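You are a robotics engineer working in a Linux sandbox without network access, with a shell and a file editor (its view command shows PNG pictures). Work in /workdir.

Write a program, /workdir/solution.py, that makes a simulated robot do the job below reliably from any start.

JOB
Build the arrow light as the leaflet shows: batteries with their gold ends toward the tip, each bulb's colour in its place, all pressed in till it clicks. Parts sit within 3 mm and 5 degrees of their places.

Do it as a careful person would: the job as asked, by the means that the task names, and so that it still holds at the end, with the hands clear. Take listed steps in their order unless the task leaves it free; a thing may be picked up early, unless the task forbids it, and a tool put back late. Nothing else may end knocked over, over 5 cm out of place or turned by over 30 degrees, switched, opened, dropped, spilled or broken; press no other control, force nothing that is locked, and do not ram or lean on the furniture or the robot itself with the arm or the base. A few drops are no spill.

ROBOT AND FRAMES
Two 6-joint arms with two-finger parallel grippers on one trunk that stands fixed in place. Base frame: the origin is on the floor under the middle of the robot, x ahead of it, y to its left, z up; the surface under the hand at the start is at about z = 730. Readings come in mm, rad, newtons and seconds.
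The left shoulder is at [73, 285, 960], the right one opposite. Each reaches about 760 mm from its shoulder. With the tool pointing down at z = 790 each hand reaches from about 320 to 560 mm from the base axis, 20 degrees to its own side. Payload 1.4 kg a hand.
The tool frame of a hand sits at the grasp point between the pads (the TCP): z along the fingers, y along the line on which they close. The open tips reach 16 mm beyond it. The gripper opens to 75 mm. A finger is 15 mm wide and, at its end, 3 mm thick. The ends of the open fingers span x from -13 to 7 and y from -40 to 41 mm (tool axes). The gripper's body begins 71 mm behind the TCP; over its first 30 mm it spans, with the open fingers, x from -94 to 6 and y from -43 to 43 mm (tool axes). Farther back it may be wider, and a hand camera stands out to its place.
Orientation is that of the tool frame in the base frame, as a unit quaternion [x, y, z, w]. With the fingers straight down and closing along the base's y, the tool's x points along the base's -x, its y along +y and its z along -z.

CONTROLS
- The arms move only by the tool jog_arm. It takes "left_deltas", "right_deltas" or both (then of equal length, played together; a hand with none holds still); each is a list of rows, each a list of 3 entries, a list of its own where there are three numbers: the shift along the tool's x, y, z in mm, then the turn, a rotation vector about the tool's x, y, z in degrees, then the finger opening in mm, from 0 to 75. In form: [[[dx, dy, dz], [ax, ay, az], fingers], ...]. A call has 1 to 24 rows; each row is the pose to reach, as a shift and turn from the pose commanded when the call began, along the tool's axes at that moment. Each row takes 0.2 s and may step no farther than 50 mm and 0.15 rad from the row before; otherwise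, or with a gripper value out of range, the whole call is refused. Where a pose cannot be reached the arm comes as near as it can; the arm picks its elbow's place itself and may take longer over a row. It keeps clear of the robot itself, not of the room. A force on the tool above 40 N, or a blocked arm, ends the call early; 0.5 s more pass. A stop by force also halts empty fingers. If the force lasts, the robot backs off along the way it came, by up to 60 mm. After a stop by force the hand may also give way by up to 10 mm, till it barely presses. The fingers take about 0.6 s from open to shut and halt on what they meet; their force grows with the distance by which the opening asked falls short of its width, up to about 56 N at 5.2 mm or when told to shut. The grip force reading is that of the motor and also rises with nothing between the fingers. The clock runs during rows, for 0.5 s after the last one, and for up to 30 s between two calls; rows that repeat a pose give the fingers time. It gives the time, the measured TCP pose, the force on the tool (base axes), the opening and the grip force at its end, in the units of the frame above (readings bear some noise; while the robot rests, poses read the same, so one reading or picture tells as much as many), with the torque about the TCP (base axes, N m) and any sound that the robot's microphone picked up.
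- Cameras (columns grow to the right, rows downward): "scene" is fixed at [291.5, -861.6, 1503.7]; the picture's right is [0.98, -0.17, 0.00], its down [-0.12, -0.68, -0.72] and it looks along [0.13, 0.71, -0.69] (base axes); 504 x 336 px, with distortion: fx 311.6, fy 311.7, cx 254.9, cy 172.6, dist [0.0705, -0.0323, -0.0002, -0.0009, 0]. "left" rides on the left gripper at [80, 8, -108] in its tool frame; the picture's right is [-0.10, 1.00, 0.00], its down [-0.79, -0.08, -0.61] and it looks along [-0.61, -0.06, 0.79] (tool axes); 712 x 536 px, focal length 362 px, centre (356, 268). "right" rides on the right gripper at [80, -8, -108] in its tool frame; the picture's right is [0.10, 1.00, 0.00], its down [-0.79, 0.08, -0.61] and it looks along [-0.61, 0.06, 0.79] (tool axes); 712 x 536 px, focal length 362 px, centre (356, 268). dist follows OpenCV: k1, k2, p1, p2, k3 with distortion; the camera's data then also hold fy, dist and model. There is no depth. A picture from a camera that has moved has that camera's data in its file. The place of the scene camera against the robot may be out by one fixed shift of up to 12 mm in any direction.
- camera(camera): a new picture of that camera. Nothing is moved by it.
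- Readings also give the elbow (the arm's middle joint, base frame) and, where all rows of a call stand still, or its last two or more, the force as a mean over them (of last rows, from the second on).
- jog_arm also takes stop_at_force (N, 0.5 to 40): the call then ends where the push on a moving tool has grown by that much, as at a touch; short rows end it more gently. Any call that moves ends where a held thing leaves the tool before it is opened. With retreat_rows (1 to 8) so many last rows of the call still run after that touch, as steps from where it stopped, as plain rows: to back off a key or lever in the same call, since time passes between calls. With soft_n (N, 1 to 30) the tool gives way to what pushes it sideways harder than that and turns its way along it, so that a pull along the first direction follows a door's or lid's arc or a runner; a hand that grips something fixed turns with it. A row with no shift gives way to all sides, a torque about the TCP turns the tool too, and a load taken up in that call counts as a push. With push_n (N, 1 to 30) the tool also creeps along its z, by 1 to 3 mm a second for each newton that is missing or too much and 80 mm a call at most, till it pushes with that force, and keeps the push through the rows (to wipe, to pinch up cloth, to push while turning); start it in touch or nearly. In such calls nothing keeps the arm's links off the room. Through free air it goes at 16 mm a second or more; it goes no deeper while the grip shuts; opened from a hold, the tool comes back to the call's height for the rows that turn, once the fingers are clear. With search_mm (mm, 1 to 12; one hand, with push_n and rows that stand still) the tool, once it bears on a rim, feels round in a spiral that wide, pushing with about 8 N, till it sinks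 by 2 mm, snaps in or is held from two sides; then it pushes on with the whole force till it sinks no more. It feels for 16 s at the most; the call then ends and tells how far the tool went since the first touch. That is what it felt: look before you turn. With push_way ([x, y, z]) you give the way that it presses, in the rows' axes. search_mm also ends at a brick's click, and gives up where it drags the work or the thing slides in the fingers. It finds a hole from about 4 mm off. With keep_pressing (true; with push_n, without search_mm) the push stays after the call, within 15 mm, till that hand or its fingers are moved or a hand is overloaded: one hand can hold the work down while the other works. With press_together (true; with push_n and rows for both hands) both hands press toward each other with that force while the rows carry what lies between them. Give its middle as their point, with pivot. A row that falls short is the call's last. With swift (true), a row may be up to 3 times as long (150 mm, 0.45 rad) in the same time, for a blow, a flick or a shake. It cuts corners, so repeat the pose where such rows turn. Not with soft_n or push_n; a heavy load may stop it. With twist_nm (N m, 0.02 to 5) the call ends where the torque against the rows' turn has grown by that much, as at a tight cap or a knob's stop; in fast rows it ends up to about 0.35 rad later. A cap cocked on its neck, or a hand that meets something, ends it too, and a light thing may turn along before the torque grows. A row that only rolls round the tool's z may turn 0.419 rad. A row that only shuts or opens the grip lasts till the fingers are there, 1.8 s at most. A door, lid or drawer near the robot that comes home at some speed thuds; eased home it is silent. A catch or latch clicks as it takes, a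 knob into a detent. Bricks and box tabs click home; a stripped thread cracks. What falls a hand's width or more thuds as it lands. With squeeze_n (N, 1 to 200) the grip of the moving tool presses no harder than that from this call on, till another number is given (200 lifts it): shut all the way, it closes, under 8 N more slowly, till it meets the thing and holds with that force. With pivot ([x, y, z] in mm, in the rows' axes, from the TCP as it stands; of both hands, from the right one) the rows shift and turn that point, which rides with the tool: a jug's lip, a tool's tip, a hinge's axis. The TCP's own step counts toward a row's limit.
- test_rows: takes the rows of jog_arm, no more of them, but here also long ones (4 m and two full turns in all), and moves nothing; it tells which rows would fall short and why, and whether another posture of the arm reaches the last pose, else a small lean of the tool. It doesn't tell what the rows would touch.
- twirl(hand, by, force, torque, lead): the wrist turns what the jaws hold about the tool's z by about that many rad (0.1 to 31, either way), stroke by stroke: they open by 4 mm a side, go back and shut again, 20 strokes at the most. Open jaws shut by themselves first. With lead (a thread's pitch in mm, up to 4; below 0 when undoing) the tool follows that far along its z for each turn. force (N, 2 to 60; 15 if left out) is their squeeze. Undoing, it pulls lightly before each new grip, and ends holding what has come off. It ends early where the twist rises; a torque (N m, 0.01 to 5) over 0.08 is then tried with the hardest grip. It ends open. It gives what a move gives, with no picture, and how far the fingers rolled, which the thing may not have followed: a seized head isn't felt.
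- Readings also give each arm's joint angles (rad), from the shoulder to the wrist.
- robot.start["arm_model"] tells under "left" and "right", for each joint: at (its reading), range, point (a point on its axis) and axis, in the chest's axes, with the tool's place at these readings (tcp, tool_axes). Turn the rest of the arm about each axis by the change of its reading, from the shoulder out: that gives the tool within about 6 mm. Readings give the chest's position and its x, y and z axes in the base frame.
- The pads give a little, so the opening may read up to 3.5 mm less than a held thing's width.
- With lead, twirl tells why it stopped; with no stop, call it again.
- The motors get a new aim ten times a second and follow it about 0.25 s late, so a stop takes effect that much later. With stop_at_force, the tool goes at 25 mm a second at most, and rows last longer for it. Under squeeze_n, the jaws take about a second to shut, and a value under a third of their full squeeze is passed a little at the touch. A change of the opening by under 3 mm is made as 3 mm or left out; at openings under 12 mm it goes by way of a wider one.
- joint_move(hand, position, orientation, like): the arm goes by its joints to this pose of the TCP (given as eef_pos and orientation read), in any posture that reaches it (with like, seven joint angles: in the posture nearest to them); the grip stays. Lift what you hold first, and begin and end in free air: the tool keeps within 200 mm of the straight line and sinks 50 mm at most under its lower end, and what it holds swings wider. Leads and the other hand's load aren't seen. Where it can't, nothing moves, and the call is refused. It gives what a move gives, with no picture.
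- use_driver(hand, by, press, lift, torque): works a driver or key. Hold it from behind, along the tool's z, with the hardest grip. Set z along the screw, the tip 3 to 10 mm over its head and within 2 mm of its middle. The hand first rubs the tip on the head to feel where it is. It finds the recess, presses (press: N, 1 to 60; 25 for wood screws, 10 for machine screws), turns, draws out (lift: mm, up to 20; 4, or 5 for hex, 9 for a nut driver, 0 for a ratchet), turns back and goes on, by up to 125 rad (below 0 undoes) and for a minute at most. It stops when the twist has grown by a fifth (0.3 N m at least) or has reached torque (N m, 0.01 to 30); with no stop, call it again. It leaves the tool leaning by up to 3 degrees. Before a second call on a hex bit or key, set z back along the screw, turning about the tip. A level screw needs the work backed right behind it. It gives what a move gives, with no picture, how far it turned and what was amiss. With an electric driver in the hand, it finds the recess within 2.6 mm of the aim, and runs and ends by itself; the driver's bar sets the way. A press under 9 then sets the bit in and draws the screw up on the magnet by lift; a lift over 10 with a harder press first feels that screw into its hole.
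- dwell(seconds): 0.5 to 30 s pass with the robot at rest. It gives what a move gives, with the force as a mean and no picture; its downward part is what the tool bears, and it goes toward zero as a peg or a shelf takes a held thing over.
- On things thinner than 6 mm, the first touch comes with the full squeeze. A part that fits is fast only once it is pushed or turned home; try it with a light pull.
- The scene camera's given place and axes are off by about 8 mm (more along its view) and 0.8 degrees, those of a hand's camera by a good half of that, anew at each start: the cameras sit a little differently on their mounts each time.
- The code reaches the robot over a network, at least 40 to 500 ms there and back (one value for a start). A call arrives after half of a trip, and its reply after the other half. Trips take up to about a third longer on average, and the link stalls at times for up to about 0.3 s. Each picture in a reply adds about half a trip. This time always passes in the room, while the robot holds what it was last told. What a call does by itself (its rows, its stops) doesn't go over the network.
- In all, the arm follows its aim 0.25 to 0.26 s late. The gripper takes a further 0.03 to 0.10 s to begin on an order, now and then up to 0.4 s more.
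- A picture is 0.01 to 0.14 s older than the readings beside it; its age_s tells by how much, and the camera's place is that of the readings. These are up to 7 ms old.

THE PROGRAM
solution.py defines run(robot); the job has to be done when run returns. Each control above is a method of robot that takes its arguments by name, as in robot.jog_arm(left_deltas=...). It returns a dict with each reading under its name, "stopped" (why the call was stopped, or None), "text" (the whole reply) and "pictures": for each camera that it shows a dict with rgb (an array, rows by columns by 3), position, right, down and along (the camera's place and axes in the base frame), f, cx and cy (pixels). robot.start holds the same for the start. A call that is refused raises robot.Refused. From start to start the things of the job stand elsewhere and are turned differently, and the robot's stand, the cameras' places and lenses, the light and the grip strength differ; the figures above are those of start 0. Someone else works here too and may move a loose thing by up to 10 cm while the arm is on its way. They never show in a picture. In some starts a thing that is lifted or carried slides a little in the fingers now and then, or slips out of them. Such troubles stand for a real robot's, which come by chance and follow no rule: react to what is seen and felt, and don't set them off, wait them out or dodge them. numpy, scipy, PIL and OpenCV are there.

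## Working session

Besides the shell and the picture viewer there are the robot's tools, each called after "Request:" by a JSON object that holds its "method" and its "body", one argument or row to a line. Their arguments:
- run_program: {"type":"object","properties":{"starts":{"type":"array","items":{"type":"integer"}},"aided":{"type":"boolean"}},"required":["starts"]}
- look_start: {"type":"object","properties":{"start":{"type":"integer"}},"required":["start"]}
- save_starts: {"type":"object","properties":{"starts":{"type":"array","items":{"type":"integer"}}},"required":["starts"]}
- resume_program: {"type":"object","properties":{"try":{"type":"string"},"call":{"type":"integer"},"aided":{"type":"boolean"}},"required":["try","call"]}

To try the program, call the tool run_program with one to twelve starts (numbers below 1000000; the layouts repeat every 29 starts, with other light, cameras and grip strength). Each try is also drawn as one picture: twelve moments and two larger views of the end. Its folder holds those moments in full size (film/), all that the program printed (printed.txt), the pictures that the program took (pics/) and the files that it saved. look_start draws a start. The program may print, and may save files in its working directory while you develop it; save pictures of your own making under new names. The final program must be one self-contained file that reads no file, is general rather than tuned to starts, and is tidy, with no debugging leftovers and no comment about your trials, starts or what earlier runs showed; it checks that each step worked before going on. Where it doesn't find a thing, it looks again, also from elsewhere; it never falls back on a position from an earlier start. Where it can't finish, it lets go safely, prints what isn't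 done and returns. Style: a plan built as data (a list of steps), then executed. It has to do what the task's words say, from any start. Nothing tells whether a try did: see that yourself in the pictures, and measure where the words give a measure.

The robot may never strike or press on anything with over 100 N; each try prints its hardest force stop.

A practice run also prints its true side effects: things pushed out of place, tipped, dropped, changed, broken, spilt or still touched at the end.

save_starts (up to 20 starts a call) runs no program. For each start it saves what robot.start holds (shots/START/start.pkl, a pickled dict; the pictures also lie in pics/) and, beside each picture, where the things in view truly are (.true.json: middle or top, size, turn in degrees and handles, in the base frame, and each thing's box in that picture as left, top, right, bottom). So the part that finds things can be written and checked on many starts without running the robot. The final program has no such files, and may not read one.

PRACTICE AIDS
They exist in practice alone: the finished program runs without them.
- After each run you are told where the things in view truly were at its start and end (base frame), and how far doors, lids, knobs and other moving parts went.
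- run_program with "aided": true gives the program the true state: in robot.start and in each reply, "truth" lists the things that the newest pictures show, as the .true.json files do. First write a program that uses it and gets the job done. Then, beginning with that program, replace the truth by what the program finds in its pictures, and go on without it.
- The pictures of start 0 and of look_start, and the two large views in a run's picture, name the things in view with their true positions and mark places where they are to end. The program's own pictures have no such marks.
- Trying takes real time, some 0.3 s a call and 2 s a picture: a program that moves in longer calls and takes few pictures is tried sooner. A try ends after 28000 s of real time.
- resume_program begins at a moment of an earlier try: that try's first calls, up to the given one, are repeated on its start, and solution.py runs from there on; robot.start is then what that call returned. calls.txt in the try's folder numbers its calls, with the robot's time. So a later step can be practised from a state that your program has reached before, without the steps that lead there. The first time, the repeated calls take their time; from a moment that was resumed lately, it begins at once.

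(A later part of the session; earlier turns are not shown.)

```bash
cd /workdir && sed -n 1,400p src/job.py
```

```text
# ---------------------------------------------------------------- the plan

Step = namedtuple('Step', 'name kind seat')
Step.__doc__ = """One thing to do. seat is the part's pose in the case once it is pressed in."""


def bulb(colour, where, u, v):
    return Step(f'{colour} bulb {where}', colour, pose(p=(u, v, 59.5)))


PLAN = [
    Step('case', 'case', None),
    Step('battery at the tail', 'battery', pose(ry(90), (*CRADLES[0], 21))),
    Step('battery in the middle', 'battery', pose(ry(90), (*CRADLES[1], 21))),
    Step('face', 'face', pose(p=(0, 0, CASE_RIM))),
    Step('knob', 'knob', pose(p=(*SHAFT, 48))),
    Step('plaque', 'plaque', pose(p=(-64.5, 0, 45))),
    bulb('red', 'at the tail', -114.5, -33),
    bulb('red', 'at the neck', -14.5, 33),
    bulb('red', 'on the wing', 49.5, -52),
    bulb('yellow', 'right of the plaque', -64.5, -33),
    bulb('yellow', 'left of the plaque', -64.5, 33),
    bulb('yellow', 'at the tip', 105.5, 0),
    bulb('blue', 'at the tail', -114.5, 33),
    bulb('blue', 'at the neck', -14.5, -33),
    bulb('blue', 'on the wing', 49.5, 52)]

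Fitting = namedtuple('Fitting', 'hands hover entry rest tip span top straddle force presses', defaults=(0, 0, 0, 0))
Fitting.__doc__ = """How a kind of part goes in. hover, entry and rest are heights over its seat: for a last look, where it meets
its place, and where it lies till pressed. It meets its place tip below its middle and up to span beside it.
The fingers press on it top above its middle, straddle apart, at first with no more than force, and at most presses times."""
FITTINGS = {
    'battery': Fitting(('right', 'left'), 50, 14, 6, 0, 25, 5.7, 8, 20, 2),
    'face': Fitting(('left',), 40, 8, 0, 0, 100),
    'knob': Fitting(('left', 'right'), 38, 10.5, 1, 10, 0, 10, 4, 30, 5),
    'plaque': Fitting(('right', 'left'), 35, 8, 1, 7, 35, 7, 12, 30, 4),
    **{kind: Fitting(('right', 'left'), 37, 15, 1, 32.5, 0, 14.3, 4, 30, 5) for kind in COLOUR_CHANNEL}}
FORCES = (6, 11, 16, 20, 24, 27, 30, 33, 36, 39, 43)
WEIGHTS = {'case': 7.4, 'face': 2.6}
CARRY_HEIGHTS = {'case': 92, 'face': 78}
USUAL_GRIPS = {'battery': pose(ry(-90), (PAD_MIDDLE, 0, 10)), 'knob': pose(ry(180), (PAD_MIDDLE, 0, 9)),
               'plaque': pose(ry(180), (PAD_MIDDLE, 0, 10)), **{kind: pose(ry(224), (PAD_MIDDLE, 0, 7)) for kind in COLOUR_CHANNEL}}
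SURROUNDINGS = np.vstack([ring(r, 0, 12) for r in (4, 25, 48, 85)])
SURROUNDINGS_WEIGHT = np.repeat([9, 9, 3, .3], 12)
FINGERTIPS, FLEX = np.array([1., 0, 15.5]), .27
ROUNDS = {  # where each hand looks first: place, distance and turn of the hand
    'left': [(400, 430, 400, -30), (520, 330, 330, 60), (560, 120, 400, -60), (450, 0, 380, 0)],
    'right': [(380, -480, 400, 30), (500, -300, 330, 90), (640, -250, 400, 0), (480, -280, 330, -90), (540, -60, 400, 60), (380, -100, 400, 0)]}
Held = namedtuple('Held', 'part hold G')


def pressings(step, C):
    """The tool's poses, with their costs, from which the fingertips press the step's part into the case at C."""
    fitting = FITTINGS[step.kind]
    yaw, lean = combinations(range(0, 360, 180 if step.kind == 'battery' else 15), (0, -10, 10, 20))
    top = (C @ step.seat)[:3, 3] + (fitting.rest + fitting.top) * UP
    return pinned(C[:3, :3] @ down(yaw, lean), FINGERTIPS, top), (lean / 10) ** 2


def arrow(C, steps):
    """The case at C with the steps' parts in it, as (blocks, pose)."""
    closed = any(step.kind == 'face' for step in steps)
    return [((CLOSED if closed else LARGE['case'][0]).blocks, C)] + [
        (SHAPES[step.kind].blocks, C @ step.seat) for step in steps if step.kind in LYING]


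def cover(steps):
    """The case with the steps' parts in it, as a shape that hides what is behind it."""
    shape = closed_shape() if PLAN[3] in steps else case_shape()
    for blocks, seat in arrow(np.eye(4), steps)[1:]:
        X = apply(seat, np.vstack(blocks))
        shape.prism(oblong(seat[:2, 3], *np.ptp(X[:, :2], axis=0) / 2), X[:, 2].min(), X[:, 2].max())
    return shape


def working_poses():
    """For all putting in and pressing: the hands that may do it, the tool's poses in the case's frame, and their costs."""
    home, found = pose(p=(400, 0, TABLE)), []
    for i, step in enumerate(PLAN):
        if step.kind in LYING:
            ground, fitting = Ground(arrow(home, PLAN[:i])), FITTINGS[step.kind]
            G, flips = USUAL_GRIPS[step.kind], (0, 180) if step.kind in ('battery', 'plaque') else (0,)
            inserts = [placings(step.kind, raised(home @ step.seat, fitting.rest), pose(rz(flip) @ G[:3, :3], G[:3, 3])) for flip in flips]
            for (tools, cost), opening, hands in ((map(np.concatenate, zip(*inserts)), HOLDS[step.kind][0].width + 7, fitting.hands[:1]),
                                                  (pressings(step, home), fitting.straddle, fitting.hands)):
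                room = np.array([ground.room(X) for X in apply(tools, hand_points(opening))])
                cost = np.where(room < 0, np.inf, cost + 6 / np.maximum(room, 1))
                good = np.flatnonzero(cost < cost.min() + 3)
                good = good[::len(good) // 30 + 1]
                found.append((hands, inv(home) @ tools[good], cost[good] - cost.min()))
    return found


# ---------------------------------------------------------------- doing the job

class Job:
    """Knows where everything is, and works through the steps."""

    def __init__(self, robot):
        self.sight = Sight()
        self.cal = self.sight.cal
        self.arms = {hand: Arm(robot, hand, self.cal) for hand in SIDE}
        self.arm, self.held, self.face_board, self.bare, self.site = self.arms['right'], None, None, None, None
        self.loose, self.placed, self.clicked = [], [], []
        self.working_poses, self.cover = working_poses(), cover([])

    # ------------------------------------------------------------ knowing where things are

    @property
    def case(self):
        return self.cal.thing('case')

    def furniture(self, case=True):
        things = arrow(self.case, self.placed) if case and 'case' in self.cal.height else []
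        things += [(LARGE['board'][0].blocks, self.cal.thing('board'))] if 'board' in self.cal.height else []
        return things + ([] if self.face_board is None else [(FACE_BOARD, self.face_board)])

    def ground(self, without=None, case=True):
        return Ground(self.furniture(case) + [(SHAPES[part.kind].blocks, part.T) for part in self.loose if part is not without])

    def use(self, hand):
        """Gives that arm, with the other one out of the way."""
        if self.arm.hand != hand:
            self.arm.travel(REST[self.arm.hand])
            self.arm = self.arms[hand]
            self.arm.sure = False
        return self.arm

    def look(self):
        """Takes a picture, and follows the case and the bulb board in it."""
        view = self.sight.view(self.arm.hand, self.arm.picture())
        rest, behind_face = view.without(self.fitted()), self.held is not None and self.held.part.kind == 'face'
        if behind_face:
            rest.mask &= cv2.dilate(view.colour('teal').astype(np.uint8), np.ones((5, 5), np.uint8)) == 0
        elif self.held:
            rest = rest.without([(self.blocks(self.held.part.kind), view.tool @ self.held.G)])
        for name in ('case', 'board'):
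            self.sight.track(rest, name, 35 if self.held and name == 'case' else 70)
        self.sight.aim(view)
        if 'case' in self.cal.height and not behind_face:
            view.cover = self.cover, inv(self.case) @ view.camera
        return view

    def fitted(self):
        return arrow(self.case, self.placed)[1:] if self.placed else []

    @staticmethod
    def blocks(kind):
        return (LARGE['case'][0] if kind == 'case' else SHAPES[kind]).blocks

    def look_at(self, target, distance, **how):
        self.arm.travel(self.arm.viewpoint(target, distance, **how))
        return self.look()

    def sweep(self, hands):
        """Views of the table from all the places that the hands can look from."""
        for (distance, spin), hand in itertools.product(((330, 0), (260, 60), (280, -60)), hands):
            for x, y in [(330, 60), (520, 60), (660, 200), (500, 260), (330, 260), (230, 350), (380, 480), (560, 480)]:
                try:
                    self.use(hand)
                    yield self.look_at((x, y * SIDE[hand], TABLE), distance, spin=spin * SIDE[hand])
                except Failed:
                    continue

    def note_parts(self, view, around=None):
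        """Brings the list of loose parts up to date from the view, or its part round a place; gives those that it shows."""
        def wanted(X, radius=110):
            return around is None or np.linalg.norm((X - around)[:2]) < radius

        def in_full_view(part):
            return view.distance(part.place) < 340 and view.free(view.sees(part.place + ring(20, 0, 6))).all()

        view = view.without(self.fitted())
        found = find_parts(view, {step.kind for step in PLAN[1:] if step not in self.placed}, Ground(self.furniture()), wanted)
        gone = [old for old in self.loose if any(old.overlaps(new) and in_full_view(new) for new in found)
                or (around is not None and wanted(old.place, 85) and in_full_view(old))]
        self.loose = distinct(found + [old for old in self.loose if old not in gone])
        return [part for part in found if part in self.loose]

    def survey(self):
        """Looks over the table with both hands, which also calibrates them."""
        views = []
        for hand, names in (('left', ('face', 'case')), ('right', ('board', 'case'))):
            arm, shots = self.use(hand), []
            for x, y, distance, spin in ROUNDS[hand]:
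                arm.travel(arm.viewpoint((x, y, TABLE), distance, spin))
                shots.append(arm.picture())
            views += self.sight.survey(hand, shots, names)
        if 'face' in self.cal.height:
            self.face_board = raised(self.cal.thing('face'), TABLE - self.cal.height['face'])
        self.bare = bare_table(views)
        for view in views:
            self.note_parts(view)

    def find_case(self):
        """Looks at the case, wherever it is now."""
        if 'case' in self.cal.height:
            for distance, spin in ((290, None), (380, 45), (380, -45)):
                if 'case' in self.look_at(self.case[:3, 3] + 30 * UP, distance, spin=spin).found:
                    return
        if not any('case' in view.found for view in self.sweep([self.arm.hand] if self.held else ['right', 'left'])):
            raise Lost('the case is not to be seen')

    def find(self, kind):
        """A loose part of that kind, just seen from close by."""
        hands = FITTINGS[kind].hands
        views = self.sweep(hands)
        while True:
            known = [part for part in self.loose if part.kind == kind]
            if known:
                part = min(known, key=lambda p: (len(p.snags), -p.score))
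                away = {hand: np.linalg.norm(part.place[:2] - [60, 300 * SIDE[hand]]) for hand in hands}
                self.use(hands[0] if away[hands[0]] < 560 else min(hands, key=away.get))
                if part := self.inspect(part):
                    return part
            elif view := next(views, None):
                self.note_parts(view)
            else:
                raise Lost(f'no {kind} is to be seen')

    def inspect(self, part):
        """The part as seen from close by, or None if it is not there."""
        self.loose.remove(part)
        unlike = None
        for distance in (320, 380) if part.kind == 'face' else (215, 260):
            view = self.look_at(part.place, distance, unlike=unlike)
            same = [new for new in self.note_parts(view, part.place) if new.kind == part.kind]
            if same:
                new = min(same, key=lambda p: np.linalg.norm(p.place - part.place))
                new.snags = part.snags
                return new
            unlike = unit(part.place - view.camera[:3, 3])
        return None

    # ------------------------------------------------------------ taking, carrying and letting go

    def close_on(self, part, grasp):
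        """Goes down on the part from above, grips it and checks the grip."""
        arm, hold = self.arm, grasp.hold
        dip = max(0, TABLE + 1 - lowest(grasp.tool, hold.opening))
        arm.reach(backed(raised(grasp.tool, dip), 24), 8)
        arm.reach(raised(grasp.tool, dip), 5)
        if self.height_over(grasp.tool) > 6.5 + dip:
            raise Failed(f'the fingers did not get down round the {part.kind}')
        if dip > .5:
            arm.move(raised(grasp.tool, -1.5), 3)
        arm.grip(0)
        self.held = Held(part, hold, pinched(part.kind, hold, inv(arm.pose) @ part.T))
        self.check_grip()
        G = self.held.G
        arm.bear([apply(G, block) for block in self.blocks(part.kind)], WEIGHTS.get(part.kind, 0), apply(G, (-12, 0, 0)))
        self.loose = [other for other in self.loose if other is not part]
        arm.move(raised(grasp.tool, 45), 6)

    def gripping(self):
        width = self.held.hold.width
        return max(width - 5, 1.2) < self.arm.width < width + 4

    def check_grip(self):
        if not self.gripping():
            raise Failed(f'the {self.held.part.kind} is not in the fingers')

    def feel(self, view):
        """Measures in the view how the part sits in the fingers."""
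        self.check_grip()
        part, hold, G = self.held
        view = view.from_tool(self.cal.mount(view.hand), self.arm.width)
        self.held = Held(part, hold, in_hand(view, part.kind, G))

    def let_go(self):
        arm = self.arm
        arm.grip(min(max(arm.width + 8, 12), 75))
        arm.bear()
        self.held = None
        arm.move(raised(arm.pose, 38), 7)

    def way_for(self, arm, kind, P, Q, G):
        """The tool's poses on a way along which the arm can carry a large thing from P to Q, or None."""
        for way in carry_ways(P, Q, TABLE + CARRY_HEIGHTS[kind]):
            if reaches_along(arm, np.concatenate([way, [Q]]) @ inv(G)):
                return way @ inv(G)
        return None

    def bring(self, tool):
        """Takes what the hand holds to that pose of the tool."""
        arm, (part, _, G) = self.arm, self.held
        if part.kind in WEIGHTS and np.linalg.norm((arm.pose @ G - tool @ G)[:2, 3]) > 15:
            way = self.way_for(arm, part.kind, arm.pose @ G, tool @ G, G)
            if way is None:
                raise Failed(f'no way to carry the {part.kind}')
            arm.move(way[0], 8)
            if trouble := arm.follow(list(arm.joints(way))):
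                raise Failed(trouble)
            arm.move(tool, 8)
            arm.sync(arm.aim)
        elif np.linalg.norm(gap(arm.pose, tool) * [50, 50, 50, 1, 1, .5]) < 25 and arm.sure:
            arm.move(tool, 8)
        else:
            arm.travel(tool)
        self.check_grip()

    def put_down(self, tool):
        """Lowers what the hand holds onto the table, and lets go."""
        self.arm.reach(raised(tool, 10), 7)
        self.arm.move(tool, 3)
        self.let_go()

    def recover(self):
        """After a failure: lets go safely of what is held, and takes the hand up."""
        arm = self.arm
        try:
            if not arm.sure:
                arm.ease()
            if self.held and self.gripping():
                arm.move(raised(arm.pose, 25), 6)
                self.set_aside()
            elif self.held:
                self.drop_it()
            elif arm.pose[2, 3] < CLEAR:
                arm.move(raised(arm.pose, 35), 7)
        except Failed:
            if self.held:
                self.drop_it()

    def drop_it(self):
        """Opens the hand, low over the table if something is in it, and notes where the part should be."""
        arm, (part, _, G) = self.arm, self.held
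        place = arm.pose @ G
        try:
            if arm.width > 1.2 and place[2, 3] > TABLE + 35:
                arm.push(3)
                arm.ease()
            self.let_go()
        except Failed:
            self.held = None
        if part.kind != 'case' and part not in self.loose:
            part.T, part.score = raised(place, TABLE + 15 - place[2, 3]), 1000
            self.loose.append(part)

    # ------------------------------------------------------------ the case

    def awkwardness(self, C):
        """How hard the arms would find the work with the case at each of the poses C."""
        total = np.zeros(len(C))
        for hands, tools, cost in self.working_poses:
            least = np.full(len(C), 40.)
            for extra, hand in zip((0, 4), hands):
                still = (total < 80) & (least > extra)
                least[still] = np.minimum(least[still], (strain(self.arms[hand], C[still, None] @ tools, 40) + cost).min(1) + extra)
            total += least
        return total

    def face_grasp(self, face, C):
        """The best grasp with which the left hand can put the face on the case at C, or None."""
        arm, ground, seat = self.arms['left'], Ground([(SHAPES['face'].blocks, face.T)]), C @ PLAN[3].seat
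        options = [cheapest(((cost, Grasp(hold, tool, cost)) for cost, tool in
                             feasible(arm, ground, tools, costs + strain(arm, seat @ inv(face.T) @ tools, 45), hold.opening, 50, 0)
                             if self.way_for(arm, 'face', face.T, seat, inv(tool) @ face.T) is not None), 3)
                   for hold, tools, costs in grasps(HOLDS['face'], face.T)]
        best = cheapest(filter(None, options))

    def free_places(self, xs, yaws):
        """The poses at which the case would stand free, and the room round it at each."""
        x, y, yaw = combinations(xs, range(-100, 161, 20), yaws)
        ground, places = self.ground(case=False), pose(rz(yaw), np.c_[x, y, np.full(len(x), TABLE)])
        feet = apply(places, CASE_FOOT)
        room = np.array([ground.room(X) for X in feet])
        free = (feet[..., 0].min(1) > STAND_FRONT) & (feet[..., 0].max(1) < LEAFLET) & (room >= 9)
        return places[free], room[free]

    def place_case(self):
        """Stands the case where both arms can do all the work on it."""
        for _ in range(5):
            self.find_case()
            faces = [part for part in self.loose if part.kind == 'face']
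            face = max(faces, key=lambda part: part.score) if faces else self.find('face')
            places, room = self.free_places(range(280, 421, 15), range(0, 360, 12))
            rating = self.awkwardness(places) + 30 / room + 2 * (1 - places[:, :3, 0] @ self.case[:3, 0])
            best = next((i for i in np.argsort(rating)[:100] if self.face_grasp(face, places[i])), None)
            if self.awkwardness(self.case[None])[0] < (np.inf if best is None else rating[best] + 5) and self.face_grasp(face, self.case):
                self.site = self.case
                return
            if best is None:
                raise Failed('no room for the case')
            self.move_case(places[best])
        raise Failed('the case does not stay in place')

    def move_case(self, goal):
        """Carries the case to goal, or as far toward it as one grasp allows."""
        C, ground = self.case, self.ground()
        holds = sorted(((cost, arm, Grasp(hold, tool, cost)) for arm in self.arms.values() for hold, tools, costs in grasps(HOLDS['case'], C)
                        for cost, tool in itertools.islice(feasible(arm, ground, tools, costs, hold.opening, 90), 60)), key=lambda h: h[0])
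        stops = sorted(self.free_places(range(300, 501, 25), range(0, 360, 20))[0], key=lambda Q: np.linalg.norm(apply(Q - goal, CASE_FOOT)))
        for Q in [goal] + stops[:150]:
            for _, arm, grasp in holds:
                G = inv(grasp.tool) @ C
                if strain(arm, Q @ inv(G), 90) < 2 and self.way_for(arm, 'case', C, Q, G) is not None:
                    self.use(arm.hand).opening = grasp.hold.opening
                    arm.travel(raised(grasp.tool, 55))
```

```bash
cd /workdir && sed -n 400,760p src/job.py
```

```text
                    arm.travel(raised(grasp.tool, 55))
                    if 'case' not in self.look().found or np.linalg.norm((self.case - C)[:3, 3]) > 15:
                        return
                    self.close_on(Part('case', self.case), grasp._replace(tool=self.case @ inv(G)))
                    self.bring(raised(Q @ inv(self.held.G), 30))
                    self.put_down(raised(Q @ inv(self.held.G), -3))
                    return self.cal.place('case', Q, 5, 8)
        raise Failed('no way to move the case')

    # ------------------------------------------------------------ the small parts

    def placing(self, arm, ground, step, G, tilt=0):
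        """The best (cost, pose) of the tool for putting in the step's part when it is held as G, or None.

        With a tilt, the part is taken to be turned that far about its tip."""
        fitting = FITTINGS[step.kind]
        G = pinned(ry(tilt) @ G[:3, :3], -fitting.tip * UP, apply(G, -fitting.tip * UP))
        tools, cost = placings(step.kind, raised(self.case @ step.seat, fitting.rest), G)
        if step.kind == 'face':
            return cost[0], tools[0]
        if self.held:
            mouth = step.seat[None, :3, 3] + (fitting.entry + 2 - fitting.tip) * UP
            unseen = [self.cover.hidden(mouth, eye)[0] for eye in (inv(self.case) @ tools @ MOUNT[arm.hand])[:, :3, 3]]
            cost = cost + .5 * np.abs(arm.joints(tools) - arm.q).max(1) + 3 * np.array(unseen)
        return cheapest(feasible(arm, ground, tools, cost, HOLDS[step.kind][0].width + 7, fitting.hover, 0), 12 if self.held else 4)

    def direct_grasp(self, arm, ground, step, part, among=12):
        """The best grasp with which the part can go straight into its place, even if it turns a little in the fingers, or None."""
        options = []
        for hold, tools, costs in grasps(HOLDS[step.kind], part.T):
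            costs = costs + misfit(step.kind, inv(tools) @ part.T) + shunned(tools, part.snags)
            fit = np.isfinite(costs)
            for cost, tool in itertools.islice(feasible(arm, ground, tools[fit], costs[fit], hold.opening, 45, 1.5, hold.width), among):
                G = pinched(step.kind, hold, inv(tool) @ part.T)
                if (one := self.placing(arm, ground, step, G, 3)) and (other := self.placing(arm, ground, step, G, -3)):
                    options.append(Grasp(hold, tool, cost + (one[0] + other[0]) / 2))
        return min(options, key=lambda grasp: grasp.cost, default=None)

    def any_grasp(self, arm, part, others=True):
        """The best grasp with which the part can be moved, or None; without others, as if no other part were loose."""
        things = self.furniture() + [(SHAPES[other.kind].blocks, other.T) for other in self.loose if others and other is not part]
        ground = Ground(things + [(STEM_BLOCKS, part.T)] * int(part.kind in GLOBES and part.T[2, 2] < .8))
        for least in (1.5, 0):
            options = []
            for hold, tools, costs in grasps(HOLDS[part.kind] + SPARE_HOLDS[part.kind], part.T):
                costs = costs + toppling(part.kind, inv(tools) @ part.T) + shunned(tools, part.snags)
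                options += [Grasp(hold, tool, cost) for cost, tool in
                            itertools.islice(feasible(arm, ground, tools, costs, hold.opening, 35, least, hold.width), 60)]
            if options:
                return min(options, key=lambda grasp: grasp.cost)
        return None

    def choose_grasp(self, step, part, wary):
        """The grasp for the part, and whether it takes the part straight to the step's place, if there is a step.

        Being wary, it takes no bulb there whose slope is in doubt."""
        if part.kind == 'face':
            return self.face_grasp(part, self.case), True
        doubtful = len(part.snags) > 1 or (wary and part.kind in COLOUR_CHANNEL and not part.flat)
        grasp = self.direct_grasp(self.arm, self.ground(without=part), step, part) if step and not doubtful else None
        return (grasp, True) if grasp else (self.any_grasp(self.arm, part), False)

    def neighbour_in_the_way(self, part):
        """A loose part that keeps the hand from this one and can itself be taken, seen from close by."""
        if grasp := part.kind != 'face' and self.any_grasp(self.arm, part, others=False):
            hand = apply(raised(grasp.tool, max(0, TABLE + 1.01 - lowest(grasp.tool, grasp.hold.opening))), hand_points(grasp.hold.opening))
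            for other in sorted(self.loose, key=lambda p: np.linalg.norm(p.place - part.place))[1:6]:
                in_the_way = other.kind != 'face' and Ground([(SHAPES[other.kind].blocks, other.T)]).room(hand) < 3
                if in_the_way and self.any_grasp(self.arm, other) and (other := self.inspect(other)):
                    return other
        part.snags.append(self.arm.pose)
        raise Failed(f'no way to take the {part.kind}')

    def pick_up(self, step, part, wary):
        """Picks the part up, or first what is in its way; tells whether the hand holds it so that it can go in."""
        arm = self.arm
        for _ in range(4):
            grasp, direct = self.choose_grasp(step, part, wary)
            if grasp is None:
                step, part = None, self.neighbour_in_the_way(part)
                continue
            part.snags.append(grasp.tool)
            arm.opening = grasp.hold.opening
            arm.travel(backed(grasp.tool, 45))
            view, before = self.look(), part.T
            seen = refit(view, part) or best_of(find_parts(view.without(self.fitted()), [part.kind], Ground(self.furniture()),
                                                           lambda X: np.linalg.norm(X - part.place) < 60))
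            if seen is None:
                raise Failed(f'the {part.kind} is not where it was')
            part.T, part.flat = seen.T, seen.flat
            tool = followed(grasp, before, part)
            if np.linalg.norm(gap(grasp.tool, tool) * [50, 50, 50, 1, 1, 1]) < 16 and arm.margin(tool) > .03:
                self.close_on(part, grasp._replace(tool=tool))
                self.feel(self.look())
                return direct
            part.snags.pop()
        raise Failed(f'no way to take the {part.kind}')

    def set_aside(self, step=None):
        """Lays the part down in the open, if possible so that the next grasp takes it to the step's place."""
        arm, (part, hold, G) = self.arm, self.held
        if part.kind in WEIGHTS:
            self.bring(raised(part.T @ inv(G), 30))
            self.put_down(part.T @ inv(G))
            self.loose += [part] if part.kind == 'face' else []
            return
        ground, opening = self.ground(), hold.width + 8
        x, y, yaw = combinations(range(250, 431, 30), SIDE[arm.hand] * np.arange(130, 491, 40), range(0, 360, 20))
        spots = pose(rz(yaw), np.c_[x, y, np.full(len(x), TABLE)])
        crowding = (ground.heights(apply(spots, SURROUNDINGS))[-1] > TABLE) @ SURROUNDINGS_WEIGHT
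        usual = (spots @ LYING[part.kind]) @ inv(USUAL_GRIPS[part.kind])
        bare = self.bare[tuple(np.round((np.c_[x, y] - GRID[0, 0]) / 5).astype(int).T)]
        cost = crowding + np.minimum(strain(arm, usual, 45), 6) + np.abs(x - 330) / 100 + np.abs(np.abs(y) - 300) / 200
        cost += np.maximum(80 - bare, 0) ** 2 / 200
        options, (tools, tilted) = [], layings(part.kind, G, opening)
        for i in np.argsort(cost)[:700]:
            P = spots[i] @ LYING[part.kind]
            if best := cheapest(feasible(arm, ground, spots[i] @ tools, tilted, opening, 45, 0), 3):
                onward = step and step.kind == part.kind and self.direct_grasp(arm, ground, step, Part(part.kind, P), 3)
                options.append((cost[i] + best[0] + (onward.cost if onward else 30), best[1], P))
                if len(options) > 60 or sum(option[0] < 30 for option in options) > 8:
                    break
        if not options:
            raise Failed(f'nowhere to lay the {part.kind}')
        _, tool, P = cheapest(options, len(options))
        arm.travel(raised(tool, 35))
        self.feel(self.look())
        self.put_down(grounded(pinned(tool[:3, :3], self.held.G[:3, 3], P[:3, 3]), part.kind, self.held.G, opening))
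        self.loose.append(Part(part.kind, P, 1000))

    def intruder(self, step):
        """A loose part that lies on the step's place, seen from close by, or None."""
        if step.kind != 'face':
            seat = apply(self.case @ step.seat, FEET[step.kind])
        else:
            seat = apply(self.case, CASE_FOOT)
        for part in list(self.loose):
            if part.kind != 'face' and np.linalg.norm((seat - part.place)[:, :2], axis=1).min() < 24 and (part := self.inspect(part)):
                return part
        return None

    def fetch(self, step):
        """Ends with the step's place free and a part for it in the hand, held so that it can go in."""
        for k in range(5):
            part = self.intruder(step) or self.find(step.kind)
            if self.pick_up(step if part.kind == step.kind else None, part, k == 0):
                return
            self.set_aside(step)
        raise Failed(f'the {step.kind} does not lie right')

    def look_past_face(self, tool):
        """Looks at the case from beside that pose of the tool, since the face hides it from there."""
        across = unit(turn(tool[:3, :3], self.held.G[:3, 3] * [0, 1, 0]) * [1, 1, 0])
        for beside in pose(p=np.outer((95, 65, -60), across) + 25 * UP) @ tool:
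            if np.isfinite(strain(self.arm, beside)) and self.way_for(self.arm, 'face', self.arm.pose @ self.held.G, beside @ self.held.G, self.held.G) is not None:
                self.bring(beside)
                if 'case' in self.look().found:
                    return
        self.find_case()

    def line_up(self, step):
        """Hovers over the part's place till case and part are seen as expected; gives the tool's pose at rest."""
        fitting, last, searched = FITTINGS[step.kind], None, step.kind == 'face'
        for looks in range(6):
            ground = self.ground()
            best = next(filter(None, (self.placing(self.arm, ground, step, self.held.G, tilt) for tilt in either_way(2.5, 5))), None)
            if best is None:
                raise Failed(f'the {step.kind} cannot go in as it is held')
            tool = best[1]
            if last is not None and np.linalg.norm(gap(last, tool) * [40, 40, 40, 1, 1, 1]) < 8:
                return tool
            if step.kind == 'face' and looks == 0:
                self.look_past_face(raised(tool, fitting.hover))
                continue
            last = tool
            self.bring(raised(tool, fitting.hover - fitting.rest))
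            view = self.look()
            self.feel(view)
            if 'case' not in view.found and not searched:
                self.find_case()
                last, searched = None, True
        raise Failed(f'the {step.kind} does not line up')

    def height_over(self, tool):
        """How far the hand is above that pose, allowing for the arm's give."""
        return self.arm.pose[2, 3] - tool[2, 3] + FLEX * max(self.arm.force[2], 0)

    def lower(self, step, tool, search):
        """Lowers the part lightly toward its rest, feeling round on a rim if told to search; gives the height that is left."""
        arm, depth = self.arm, FITTINGS[step.kind].entry - FITTINGS[step.kind].rest
        arm.descend(tool, depth + 6, depth - 7)
        if self.height_over(tool) < depth - 3:
            arm.move(raised(tool, -2), 4)
        if search and self.height_over(tool) > depth / 2:
            arm.push(9, search_mm=5)
            arm.ease()
        self.cal.loosen('case', .3, 1)
        return self.height_over(tool)

    def miss(self, step):
        """Looks how the held part is off its place at rest: the shift of its tip, and its turn as a vector in degrees."""
        fitting, view = FITTINGS[step.kind], self.look()
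        self.feel(view)
        camera = self.case @ inv(view.found['case']) if 'case' in view.found else view.camera
        P, rest = camera @ inv(self.cal.mount(view.hand)) @ self.held.G, raised(self.case @ step.seat, fitting.rest)
        tip = apply(P, -fitting.tip * UP)
        shift, sight = tip - apply(rest, -fitting.tip * UP), unit(tip - camera[:3, 3])
        if not fitting.span:  # a narrow part's distance is known better from the rim that it stands on
            shift[:2] += sight[:2] * np.clip((fitting.entry - fitting.rest - shift[2]) / sight[2], -2.5, 2.5)
        swing = onto(rest[:3, 2], P[:3, 2]) if step.kind in ROUND else P[:3, :3] @ rest[:3, :3].T
        return shift, Rot.from_matrix(swing).as_rotvec(degrees=True)

    def put_in(self, step):
        """Puts the held part in its place and lets go. Where it lands on a rim, a look shows which way to correct."""
        arm, fitting, tool = self.arm, FITTINGS[step.kind], self.line_up(step)
        depth, clicks, blocked = fitting.entry - fitting.rest, arm.clicks, 0
        for k in range(1, 19):
            aim, search = arm.joints(tool), k % 6 == 0
            felt = self.lower(step, tool, search)
            shift, swing = self.miss(step)
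            aside, tilt = np.linalg.norm(shift[:2]), np.linalg.norm(swing[:2])
            height = (felt + shift[2]) / 2 + .8 * fitting.span * np.radians(tilt)
            if arm.clicks > clicks or (height < .6 * depth and aside < 6 and tilt < 12):
                self.placed.append(step)
                self.clicked += [step] * (arm.clicks > clicks)
                self.sight.close(step.kind == 'face' or self.sight.closed)
                arm.ease()
                return self.let_go()
            blocked += felt > depth + 5
            if blocked == 3:
                break
            if search or aside > 6 or tilt > 8:
                arm.move(raised(arm.pose, 22), 5)
                tool = self.line_up(step)
            else:
                tool, tip = arm.at(aim), apply(self.held.G, -fitting.tip * UP)
                spiral = .3 * np.sqrt(k - 1) * rz(137.5 * k)[:2, 0]
                level = (self.case @ step.seat)[2, 3] + fitting.rest - fitting.tip
                tool = pinned(rz(-swing[2]) @ tool[:3, :3], tip, [*(apply(tool, tip)[:2] - shift[:2] + spiral), level])
        arm.move(raised(arm.pose, 22), 5)
        raise Failed(f'the {step.kind} does not go in')

    def shows(self, view, step):
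        """Whether the view shows the step's part in its place."""
        if step.kind == 'face':
            return 'case' in view.found
        others = [(SHAPES[other.kind].blocks, self.case @ other.seat) for other in self.placed
                  if other is not step and other.kind in COLOUR_CHANNEL]
        rest = 0 if step in self.clicked else FITTINGS[step.kind].rest
        return is_at(view.without(others), step.kind, raised(self.case @ step.seat, rest))

    def confirm(self, step):
        """Makes sure, from up to three places, that the step's part is in its place."""
        for distance, spin in ((200, None), (230, 60), (230, -60)):
            if self.shows(self.look_at((self.case @ step.seat)[:3, 3], distance + 90 * (step.kind == 'face'), spin=spin), step):
                return
        self.disown(step)
        raise Failed(f'the {step.name} is not in its place')

    def disown(self, step):
        """Counts the step's part as loose again."""
        self.placed.remove(step)
        self.clicked = [other for other in self.clicked if other is not step]
        self.sight.close(PLAN[3] in self.placed)
        self.loose.append(Part(step.kind, raised(self.case @ step.seat, 8), 1000))

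    def pressing(self, step, tried):
        """The hand and the tool's pose with which to press the step's part; the pose is unlike those tried before."""
        fitting, ground = FITTINGS[step.kind], Ground(arrow(self.case, [other for other in self.placed if other is not step]))
        tools, cost = pressings(step, self.case)
        for arm in map(self.arms.get, fitting.hands):
            extra = .5 * np.abs(arm.joints(tools) - arm.q).max(1) + shunned(tools, tried) / 4
            if best := cheapest(feasible(arm, ground, tools, cost + extra, fitting.straddle, 30, 0)):
                return arm.hand, best[1]
        raise Failed(f'no way to press the {step.kind}')

    def press_home(self, step, tried):
        """Presses on the part, harder and harder, till it clicks; gives the tool's pose."""
        fitting, seen = FITTINGS[step.kind], False
        for _ in range(3):
            C, (hand, tool) = self.case, self.pressing(step, tried)
            arm = self.use(hand)
            arm.opening = fitting.straddle
            arm.travel(raised(tool, 30))
            view = self.look()
            if 'case' not in view.found:
                self.find_case()
            elif seen := np.linalg.norm((self.case - C)[:3, 3]) < 10:
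                break
        if not seen:
            raise Failed('the case is not to be seen')
        tool, clicks = self.case @ inv(C) @ tool, arm.clicks
        if not self.shows(view, step):
            self.confirm(step)
            arm.travel(raised(tool, 30))
        arm.reach(raised(tool, 9), 5)
        arm.move(raised(tool, 1), 3)
        for force in FORCES[:np.searchsorted(FORCES, fitting.force + 5 * len(tried), 'right')]:
            if arm.press(tool, FINGERTIPS, force) or arm.clicks > clicks or not -7 < self.height_over(tool) < 6 + force / 5:
                break
        self.clicked += [step] * (arm.clicks > clicks)
        arm.ease()
        arm.move(raised(arm.pose, 30), 7)
        self.cal.loosen('case', .3, 1)
        return tool

    # ------------------------------------------------------------ the steps

    def attempt(self, step, again):
        if step.kind == 'case':
            if not self.sight.white:
                self.survey()
            return self.place_case()
        if step not in self.placed:
            if not self.sight.closed and np.abs(apply(self.case - self.site, CASE_FOOT)).max() > 30:
                self.place_case()
            if again:
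                seat = (self.case @ step.seat)[:3, 3]
                self.note_parts(self.look_at(seat, 260), seat)
            self.fetch(step)
            self.put_in(step)
        tried = []
        while step not in self.clicked and len(tried) < FITTINGS[step.kind].presses:
            tried.append(self.press_home(step, tried))
        self.confirm(step)
        if step.kind != 'face' and step not in self.clicked:
            self.disown(step)
            raise Failed(f'the {step.name} does not click')

    def do(self, step):
        """Tries the step till it has worked; tells whether it has."""
        patience, self.cover = 10, cover(self.placed)
        while patience > 0:
            try:
                self.attempt(step, patience < 10)
                return True
            except Failed as trouble:
                print(f'{step.name}: {trouble}')
                patience -= 5 if isinstance(trouble, Lost) else 1
                self.recover()
        return False

    def finish(self):
        """Takes both hands away."""
        for arm in (self.arm, self.arms['left' if self.arm.hand == 'right' else 'right']):
            try:
                arm.sure = False
                arm.travel(REST[arm.hand])
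            except Failed as trouble:
                print(f'The {arm.hand} hand did not get clear: {trouble}')


def run(robot):
    job = Job(robot)
    done = list(itertools.takewhile(job.do, PLAN))
    job.finish()
    left = [step.name for step in PLAN[len(done):]]
    print('Not done: ' + ', '.join(left) if left else 'The arrow light is built.')
```

```bash
cd /workdir && cat src/plan.py; cat an.py; cat tr.sh
```

```text
# ---------------------------------------------------------------- planning grasps and places

def box_faces(low, high, step):
    axes = [np.linspace(a, b, int((b - a) / step) + 2) for a, b in zip(low, high)]
    P = np.stack(np.meshgrid(*axes), -1).reshape(-1, 3)
    return P[((P == low) | (P == high)).any(1)]


def finger_points():
    """Points on one finger, whose inner face is at y = 0."""
    ridge, thick = np.array(FINGER_RIDGE)[::-1], np.array(FINGER_THICK + [(26, -50), (30, -62)])[::-1]
    points = []
    for z in (15.5, 13, 10, 6, 2, -3, -8, -14, -21, -28, -35, -42, -49, -60):
        back, outer = np.interp(z, ridge[:, 1], ridge[:, 0]), np.interp(z, thick[:, 1], thick[:, 0])
        step = 4.5 if z > -10 else 9
        points += itertools.product(np.linspace(back, 6.3, int((6.3 - back) / step) + 2), np.linspace(0, outer, int(outer / 12) + 2), [z])
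    return np.array(points)


FINGER_RIDGE = [(-4.5, 15.5), (-11, 10), (-31, -6), (-56, -28), (-78, -42), (-96, -49)]
FINGER = finger_points()
FINGER_CORNERS = FINGER[ConvexHull(FINGER).vertices]
PALM = np.vstack([box_faces((-97, -52, -96), (10, 52, -68), 15), box_faces((-20, -68, -96), (10, 68, -62), 15), HAND[HAND[:, 2] < -60],
                  combinations([78], (-8, 8), [-98]).T, combinations((91, 104), (-24, -8, 8, 24), [-112]).T, combinations([-97, 10], (-52, 0, 52), [-130]).T])


def fingers(points, opening):
    points = points + [0, opening / 2, 0]
    return np.vstack([points, points * [1, -1, 1]])


def hand_points(opening):
    return np.vstack([fingers(FINGER, opening), PALM])


def lowest(tools, opening):
    """The height of the hand's lowest point."""
    points = np.vstack([fingers(FINGER_CORNERS, opening), HAND[HAND[:, 2] < -60]])
    return (tools[..., 2, :3] @ points.T).min(-1) + tools[..., 2, 3]


class Ground:
    """The heights of things that lie on the table, given as (blocks, pose)."""

    CELL, CORNER, MARGINS = 1.5, np.array([60., -900.]), (0, 1.5, 3, 4.5, 6, 9, 15)

    def __init__(self, things):
        heights = np.full((600, 1200), TABLE, np.float32)
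        blocks = [apply(T, block) for blocks, T in things for block in blocks]
        for X in sorted(blocks, key=lambda X: X[:, 2].max()):
            cells = np.round((X[:, :2] - self.CORNER)[:, ::-1] / self.CELL * 8).astype(np.int32)
            cv2.fillConvexPoly(heights, cv2.convexHull(cells), float(X[:, 2].max()), shift=3)
        sizes = [2 * round(margin / self.CELL) + 1 for margin in self.MARGINS]
        self.layers = np.array([cv2.dilate(heights, cv2.getStructuringElement(cv2.MORPH_ELLIPSE, (n, n))) for n in sizes])

    def heights(self, X):
        """For each margin, the greatest height within it of each point."""
        i = np.clip(np.round((np.asarray(X)[..., :2] - self.CORNER) / self.CELL).astype(int), 0, [599, 1199])
        return self.layers[:, i[..., 0], i[..., 1]]

    def room(self, X):
        """How far the points may stray sideways and still be above everything; -1 if they are not."""
        free = (X[:, 2] > self.heights(X) + 1).all(1).sum()
        return self.MARGINS[free - 1] if free else -1


LEANS = (-36, -33, -28, -20, -10, -5, 0, 5, 10, 20, 28, 34, 39, 43, 47, 51)
Hold = namedtuple('Hold', 'point closing width opening pads skews rolls cost leans flips', defaults=((0,), (0,), 0, LEANS, (0, 180)))
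Hold.__doc__ = """A way to hold a thing. point and closing are in its own frame; a thing that is round about its z
and held across has no closing. pads tell where between the fingers the point may lie, best first."""
Grasp = namedtuple('Grasp', 'hold tool cost')
PAD_MIDDLE = -2.


def pads(*depths, x=PAD_MIDDLE):
    return [(x, 0, depth) for depth in depths]


def either_way(*angles):
    return [0] + [s * angle for angle in angles for s in (-1, 1)]


HOLDS = {
    'case': [Hold((-14.5, v, 26), (0, 1, 0), 31.5, 41, pads(2, 5), leans=LEANS[3:-5]) for v in (39.25, -39.25)],
    'face': [Hold((u, v, 13), (0, 1, 0), 3, 16, pads(10), cost=abs(u + 10) / 15) for u in (-10, 5, -30, -55) for v in (53.5, -53.5)],
    'battery': [Hold((0, 0, 0), None, 14, opening, pads(9.5, 11, 12.5), either_way(10), either_way(8), cost) for opening, cost in ((27, 0), (21, 4))],
    'plaque': [Hold((u, 0, 0), (0, 1, 0), 28, 42, pads(10, 12, 14), either_way(8), either_way(8), abs(u) / 12) for u in either_way(18, 36)],
    'knob': [Hold((0, 0, 0), None, 21, 34, pads(9, 11, 7) + pads(11, x=1.5))],
    **{kind: [Hold((0, 0, 0), None, 25.7, opening, pads(6, 8, 10), either_way(15, 30), either_way(10, 20), cost) for opening, cost in ((38, 0), (32, 4))]
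       for kind in COLOUR_CHANNEL}}
SPARE_BULB_HOLDS = [
    *(Hold((0, 0, 0), None, 25.7, opening, pads(9, 11.5), range(-90, 90, 15), either_way(10, 20, 28, 35, 40, 45), cost) for opening, cost in ((38, 2), (33, 6))),
    Hold((0, 0, -9), UP, 47, 62, pads(8, 10, 12), cost=6),
    Hold((0, 0, -23), None, 11.2, 25, pads(11, 13, x=3), either_way(10, 20, 30), either_way(8, 16), 7, LEANS[-6:], (0,))]
SPARE_HOLDS = {  # only good for moving a part out of a corner, or in from afar
    'battery': [Hold((0, 0, u), None, 14, opening, pads(11, 12.5) + pads(11, 13, x=3), either_way(10, 20), either_way(8, 16, 24), abs(u) / 5 + cost)
                for opening, cost in ((27, 2), (21, 6)) for u in either_way(15)] + [Hold((0, 0, 0), UP, 50, 64, pads(8, 10, 12) + pads(12, x=3), cost=4)],
    'plaque': [Hold((u, 0, 0), (0, 1, 0), 28, 38, pads(12, 14, x=3), either_way(8, 16), either_way(8), 3 + abs(u) / 12) for u in either_way(20, 40)],
    'knob': [Hold((0, 0, 0), None, 21, 30, pads(11, 13, x=1.5), either_way(12), either_way(10, 20), 4)],
    **{kind: SPARE_BULB_HOLDS for kind in COLOUR_CHANNEL}}


def grasps(holds, P):
    """For each hold on a thing at P: the hold, the tool's poses and their costs."""
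    for hold in holds:
        standing = hold.closing is None and abs(P[2, 2]) > .8
        if (hold.closing is UP or hold.point[2] < -20) and abs(P[2, 2]) > .5:
            continue
        y = np.array([0., 1, 0]) if standing else unit(np.cross(UP, P[:3, 2])) if hold.closing is None else P[:3, :3] @ hold.closing
        x = unit(np.cross(y, UP))
        flip, skew, lean, roll, pad = combinations(range(0, 360, 15) if standing else hold.flips, (0,) if standing else hold.skews,
                                                   hold.leans, (0,) if standing else hold.rolls, range(len(hold.pads)))
        points = np.array(hold.pads)[pad.astype(int)]
        tools = pinned(np.c_[x, y, np.cross(x, y)] @ down(flip + skew, lean, roll), points, apply(P, hold.point))
        crooked = (skew / max(15, skew.max() / 1.5)) ** 2 + (roll / max(9, roll.max() / 3)) ** 2 + (lean / 32) ** 2
        yield hold, tools, hold.cost + crooked + np.linalg.norm(points - hold.pads[0], axis=1) / 2


def backed(tool, distance):
    """The tool's pose drawn back as steeply as it can be without the fingers moving sideways."""
    return pose(tool[:3, :3], tool[:3, 3] + distance * unit(UP - tool[:3, 1] * tool[2, 1]))


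def pinched(kind, hold, G):
    """The thing's pose in the tool, G, once the pads have centred it and turned it flat to themselves."""
    y, axis = np.array([0., 1, 0]), G[:3, 2]
    closing = unit(y - axis * axis[1]) if hold.closing is None else G[:3, :3] @ hold.closing
    R = G[:3, :3] if kind in GLOBES and hold.closing is None else onto(closing * np.sign(closing[1]), y) @ G[:3, :3]
    return pinned(R, hold.point, apply(G, hold.point) * [1, 0, 1])


def strain(arm, tools, rise=30):
    """A cost for the joints' nearness to their limits at and above the poses; infinite out of reach."""
    margin = np.minimum(arm.margin(tools), arm.margin(raised(tools, rise)))
    return np.where((margin > .09) & in_room(tools), 3 * np.clip(1 - margin / .4, 0, 1) ** 2, np.inf)


def feasible(arm, ground, tools, cost, opening, rise=30, least=1.5, width=None):
    """The poses that the arm reaches with room for its hand, as (cost, pose), about the cheapest first.

    Given the width to which the fingers will close, they need room for that too, and one may rest on the table till then."""
    dip = np.maximum(0, TABLE + 1.01 - lowest(tools, opening))
    clear = dip == 0 if width is None else lowest(tools, width) > TABLE
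    cost, points = np.where(clear, cost + dip + strain(arm, tools, rise), np.inf), hand_points(opening)
    for i in np.argsort(cost)[:np.isfinite(cost).sum()]:
        tool = raised(tools[i], dip[i])
        room = ground.room(apply(tool, points))
        if room >= least:
            closing = 15 if width is None else ground.room(apply(tool, fingers(FINGER, width + 5)))
            if closing >= 0:
                yield cost[i] + 6 / max(room, 1) + 3 / max(closing, 1) - .2, tools[i]


def shunned(tools, tried):
    """A cost for being turned much like the poses that were tried in vain."""
    return sum(8 * np.exp(((tools[:, :3, :3] * T[:3, :3]).sum((1, 2)) - 3) / .15) for T in tried)


def cheapest(options, among=25):
    """The cheapest of the first few options, which begin with their cost; None if there are none."""
    return min(itertools.islice(options, among), key=lambda option: option[0], default=None)


def placings(kind, P, G):
    """The tool's poses, with their costs, that put a thing held as G at P or as good as."""
    spins = np.arange(0, 360, 6) if kind in ROUND else np.zeros(1)
    tools = P @ pose(rz(spins)) @ inv(G)
    return tools, 12 * tools[:, 2, 1] ** 2 + 4 * (1 + tools[:, 2, 2])


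def grounded(tools, kind, G, opening):
    """The tool's poses at the height at which the part held as G, or else the opening hand, just meets the table."""
    part = apply(tools @ G, np.vstack(SHAPES[kind].blocks))[..., 2].min(-1)
    return raised(tools, (TABLE - np.minimum(part, lowest(tools, opening) - 1.1))[..., None])


def layings(kind, G, opening):
    """The tool's best poses, with their costs, for laying a part held as G down along x at the origin.

    A knob that cannot be stood upright is laid on its side."""
    lean, roll = combinations(range(-40, 41, 4), range(-24, 25, 4))
    axes = down(0, lean, roll) @ G[:3, :3]
    slope = np.degrees(np.arcsin(np.clip(axes[:, 2, 2], -1, 1)))
    tilt = np.abs(slope - np.degrees(np.arcsin(LYING[kind][2, 2])))
    tilt = np.minimum(tilt, 38 + np.abs(slope)) if kind == 'knob' else tilt
    along = axes[:, :, 0 if LYING[kind][2, 2] > .9 else 2]
    tools = grounded(pinned(down(-heading(along.T), lean, roll), G[:3, 3], TABLE * UP), kind, G, opening)
    cost = tilt / 3 + (lean / 32) ** 2 + (roll / 14) ** 2 + np.abs((tools @ G)[:, 2, 3] - TABLE - LYING[kind][2, 3]) / 2
    best = np.argsort(cost)[:16]
    return raised(tools[best], -TABLE), cost[best] - cost.min()


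def misfit(kind, G):
    """A cost for putting a part in when it is held as G; infinite where it cannot go in."""
    x, y, z = -G[..., 0, 2], -G[..., 1, 2], -G[..., 2, 2]
    slant = np.degrees(np.arctan2(x, z))
    if kind == 'battery':
        return np.where((np.abs(y) < .1) & (np.abs(z) < .22) & (np.abs(G[..., 0, 3] - PAD_MIDDLE) < 6), 0, np.inf)
    if kind in COLOUR_CHANNEL:
        return np.where((np.abs(y) < .2) & (slant > 22) & (slant < 48), np.maximum(slant - 36, 0) / 4, np.inf)
    return np.where((np.abs(y) < .2) & (np.abs(slant) < (50 if kind == 'knob' else 30)), 0, np.inf)


def toppling(kind, G):
    """A cost for how far from upright a knob that is held as G would have to be put down."""
    return np.maximum(0, np.degrees(np.arccos(np.clip(-G[..., 2, 2], -1, 1))) - 35) / 4 * (kind == 'knob')


def followed(grasp, before, part):
    """The grasp's tool pose, shifted and swung as the part has been since it was at before."""
    axis = 2 if part.kind in ROUND else 0
    swing = heading(part.T[:2, axis]) - heading(before[:2, axis]) if abs(before[2, axis]) < .8 else 0
    point = apply(inv(grasp.tool) @ before, grasp.hold.point)
    return pinned(rz(swing) @ grasp.tool[:3, :3], point, apply(part.T, grasp.hold.point))


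def carry_ways(P, Q, height):
    """Both ways round for a large flat thing from P to Q at that height; it turns where nothing is near."""
    first, last = heading(P[:2, 0]), heading(Q[:2, 0])
    short = (last - first + 180) % 360 - 180
    for swing in (short, short - 360 * np.sign(short)):
        a, b = ([np.clip(T[0, 3], 345, 520) if abs(swing) > 8 else T[0, 3], T[1, 3]] for T in (P, Q))
        keys = np.array([[*P[:2, 3], 0], [*a, 0], [*b, swing], [*Q[:2, 3], swing]])
        run = np.r_[0, np.cumsum(np.linalg.norm(np.diff(keys, axis=0) * [1, 1, 4], axis=1) + 1e-6)]
        x, y, yaw = (np.interp(np.linspace(0, run[-1], int(run[-1] / 22) + 2), run, key) for key in keys.T)
        yield pose(rz(first + yaw), np.c_[x, y, np.full(len(x), height)])


def reaches_along(arm, tools):
    """Whether the arm can follow the poses without a jump."""
    return arm.margin(tools).min() > .07 and np.abs(np.diff(arm.joints(tools), axis=0)).max() < .6
exec(open('solution.py').read())
import sys,glob,json
from dv import grid
def folder(run,st): return glob.glob(f'/workdir/runs/{run:03d}_start{st}')[0]
import functools
@functools.cache
def logs(run,st): return pickle.load(open(folder(run,st)+'/log.pkl','rb'))
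def getview(run,st,d):
    f=picfile(run,st,d['n']);p=json.load(open(f[:-3]+'json'));p['rgb']=cv2.imread(f)[...,::-1]
    v=View(p,d['white']);v.hand,v.q,v.camera,v.tool=d['hand'],d['q'],d['camera'],d['tool'];v.mask=finger_mask(v,d['mount'],d['width'],4);v.found={};v.d=d;return v
def viewat(run,st,n): return getview(run,st,[d for d in logs(run,st)[1] if d['n']==n][0])
def u8(v): return np.clip(v.im,0,255).astype(np.uint8)
def crop(v,X,half=28,size=300,*shapes):
    c=v.sees(X);s=size/2/(half*v.f/apply(inv(v.camera),X)[2]);M=np.array([[s,0,size/2-s*c[0]],[0,s,size/2-s*c[1]]])
    im=cv2.warpAffine(u8(v),M,(size,size),flags=cv2.INTER_CUBIC)
    for shape,T in shapes:
        for p in v.sees(apply(T,shape.samples(v,inv(v.camera)@T)[0])): cv2.circle(im,tuple(np.round(M@[*p,1]).astype(int).tolist()),1,(0,255,0),-1)
    return im
def over(v,*shapes):
    im=u8(v).copy()
    for shape,T in shapes:
        for p in v.sees(apply(T,shape.samples(v,inv(v.camera)@T)[0])): cv2.circle(im,tuple(np.round(p).astype(int).tolist()),1,(0,255,0),-1)
    return im
def calls(run,st,a,b,h):
    for n,name,k,r in logs(run,st)[0]:
        if a<=n<=b and h+'_eef_pos' in r: print(n,name,len(k.get(h+'_deltas',[])),r['clock'],ft(pose(Rot.from_quat(r[h+'_orientation']).as_matrix(),r[h+'_eef_pos'])),'F',r[h+'_ft_force'],'w',r[h+'_gripper_width'],r['stopped'] or '',r.get('heard') or '')
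def state(run,st,i): return restore(folder(run,st)+f'/c{i}.pkl',None)
def picfile(run,st,n):
    F=sorted((f for f in glob.glob(folder(run,st)+'/pics/*.png') if '/000_' not in f),key=lambda f:int(f.split('/')[-1].split('_')[0]));N=[l[0] for l in logs(run,st)[0] if l[1]=='camera']
    return F[N.index(n)+max(0,len(F)-len(N))]
def load(run,st,i):
    d = named(); d['robot'] = None
    class U(pickle.Unpickler):
        def persistent_load(s, k): return d[k]
    j=U(open(folder(run,st)+f'/c{i}.pkl', 'rb')).load()[1]
    for p in j.loose: p.snags=[]
    return j
#!/bin/bash
# run start from to [filter]
awk -v a=$3 -v b=$4 '$1+0>=a && $1+0<=b && $1 ~ /^[0-9]+$/' runs/$(printf %03d $1)_start$2/trace.txt | grep -v -E "${5:-XXXX}" | sed -E "s/\['attempt.*, ('[^']*', '[^']*')\]/\1/; s/the commanded pose.*//; s/  +/ /g" | cut -c1-175
```

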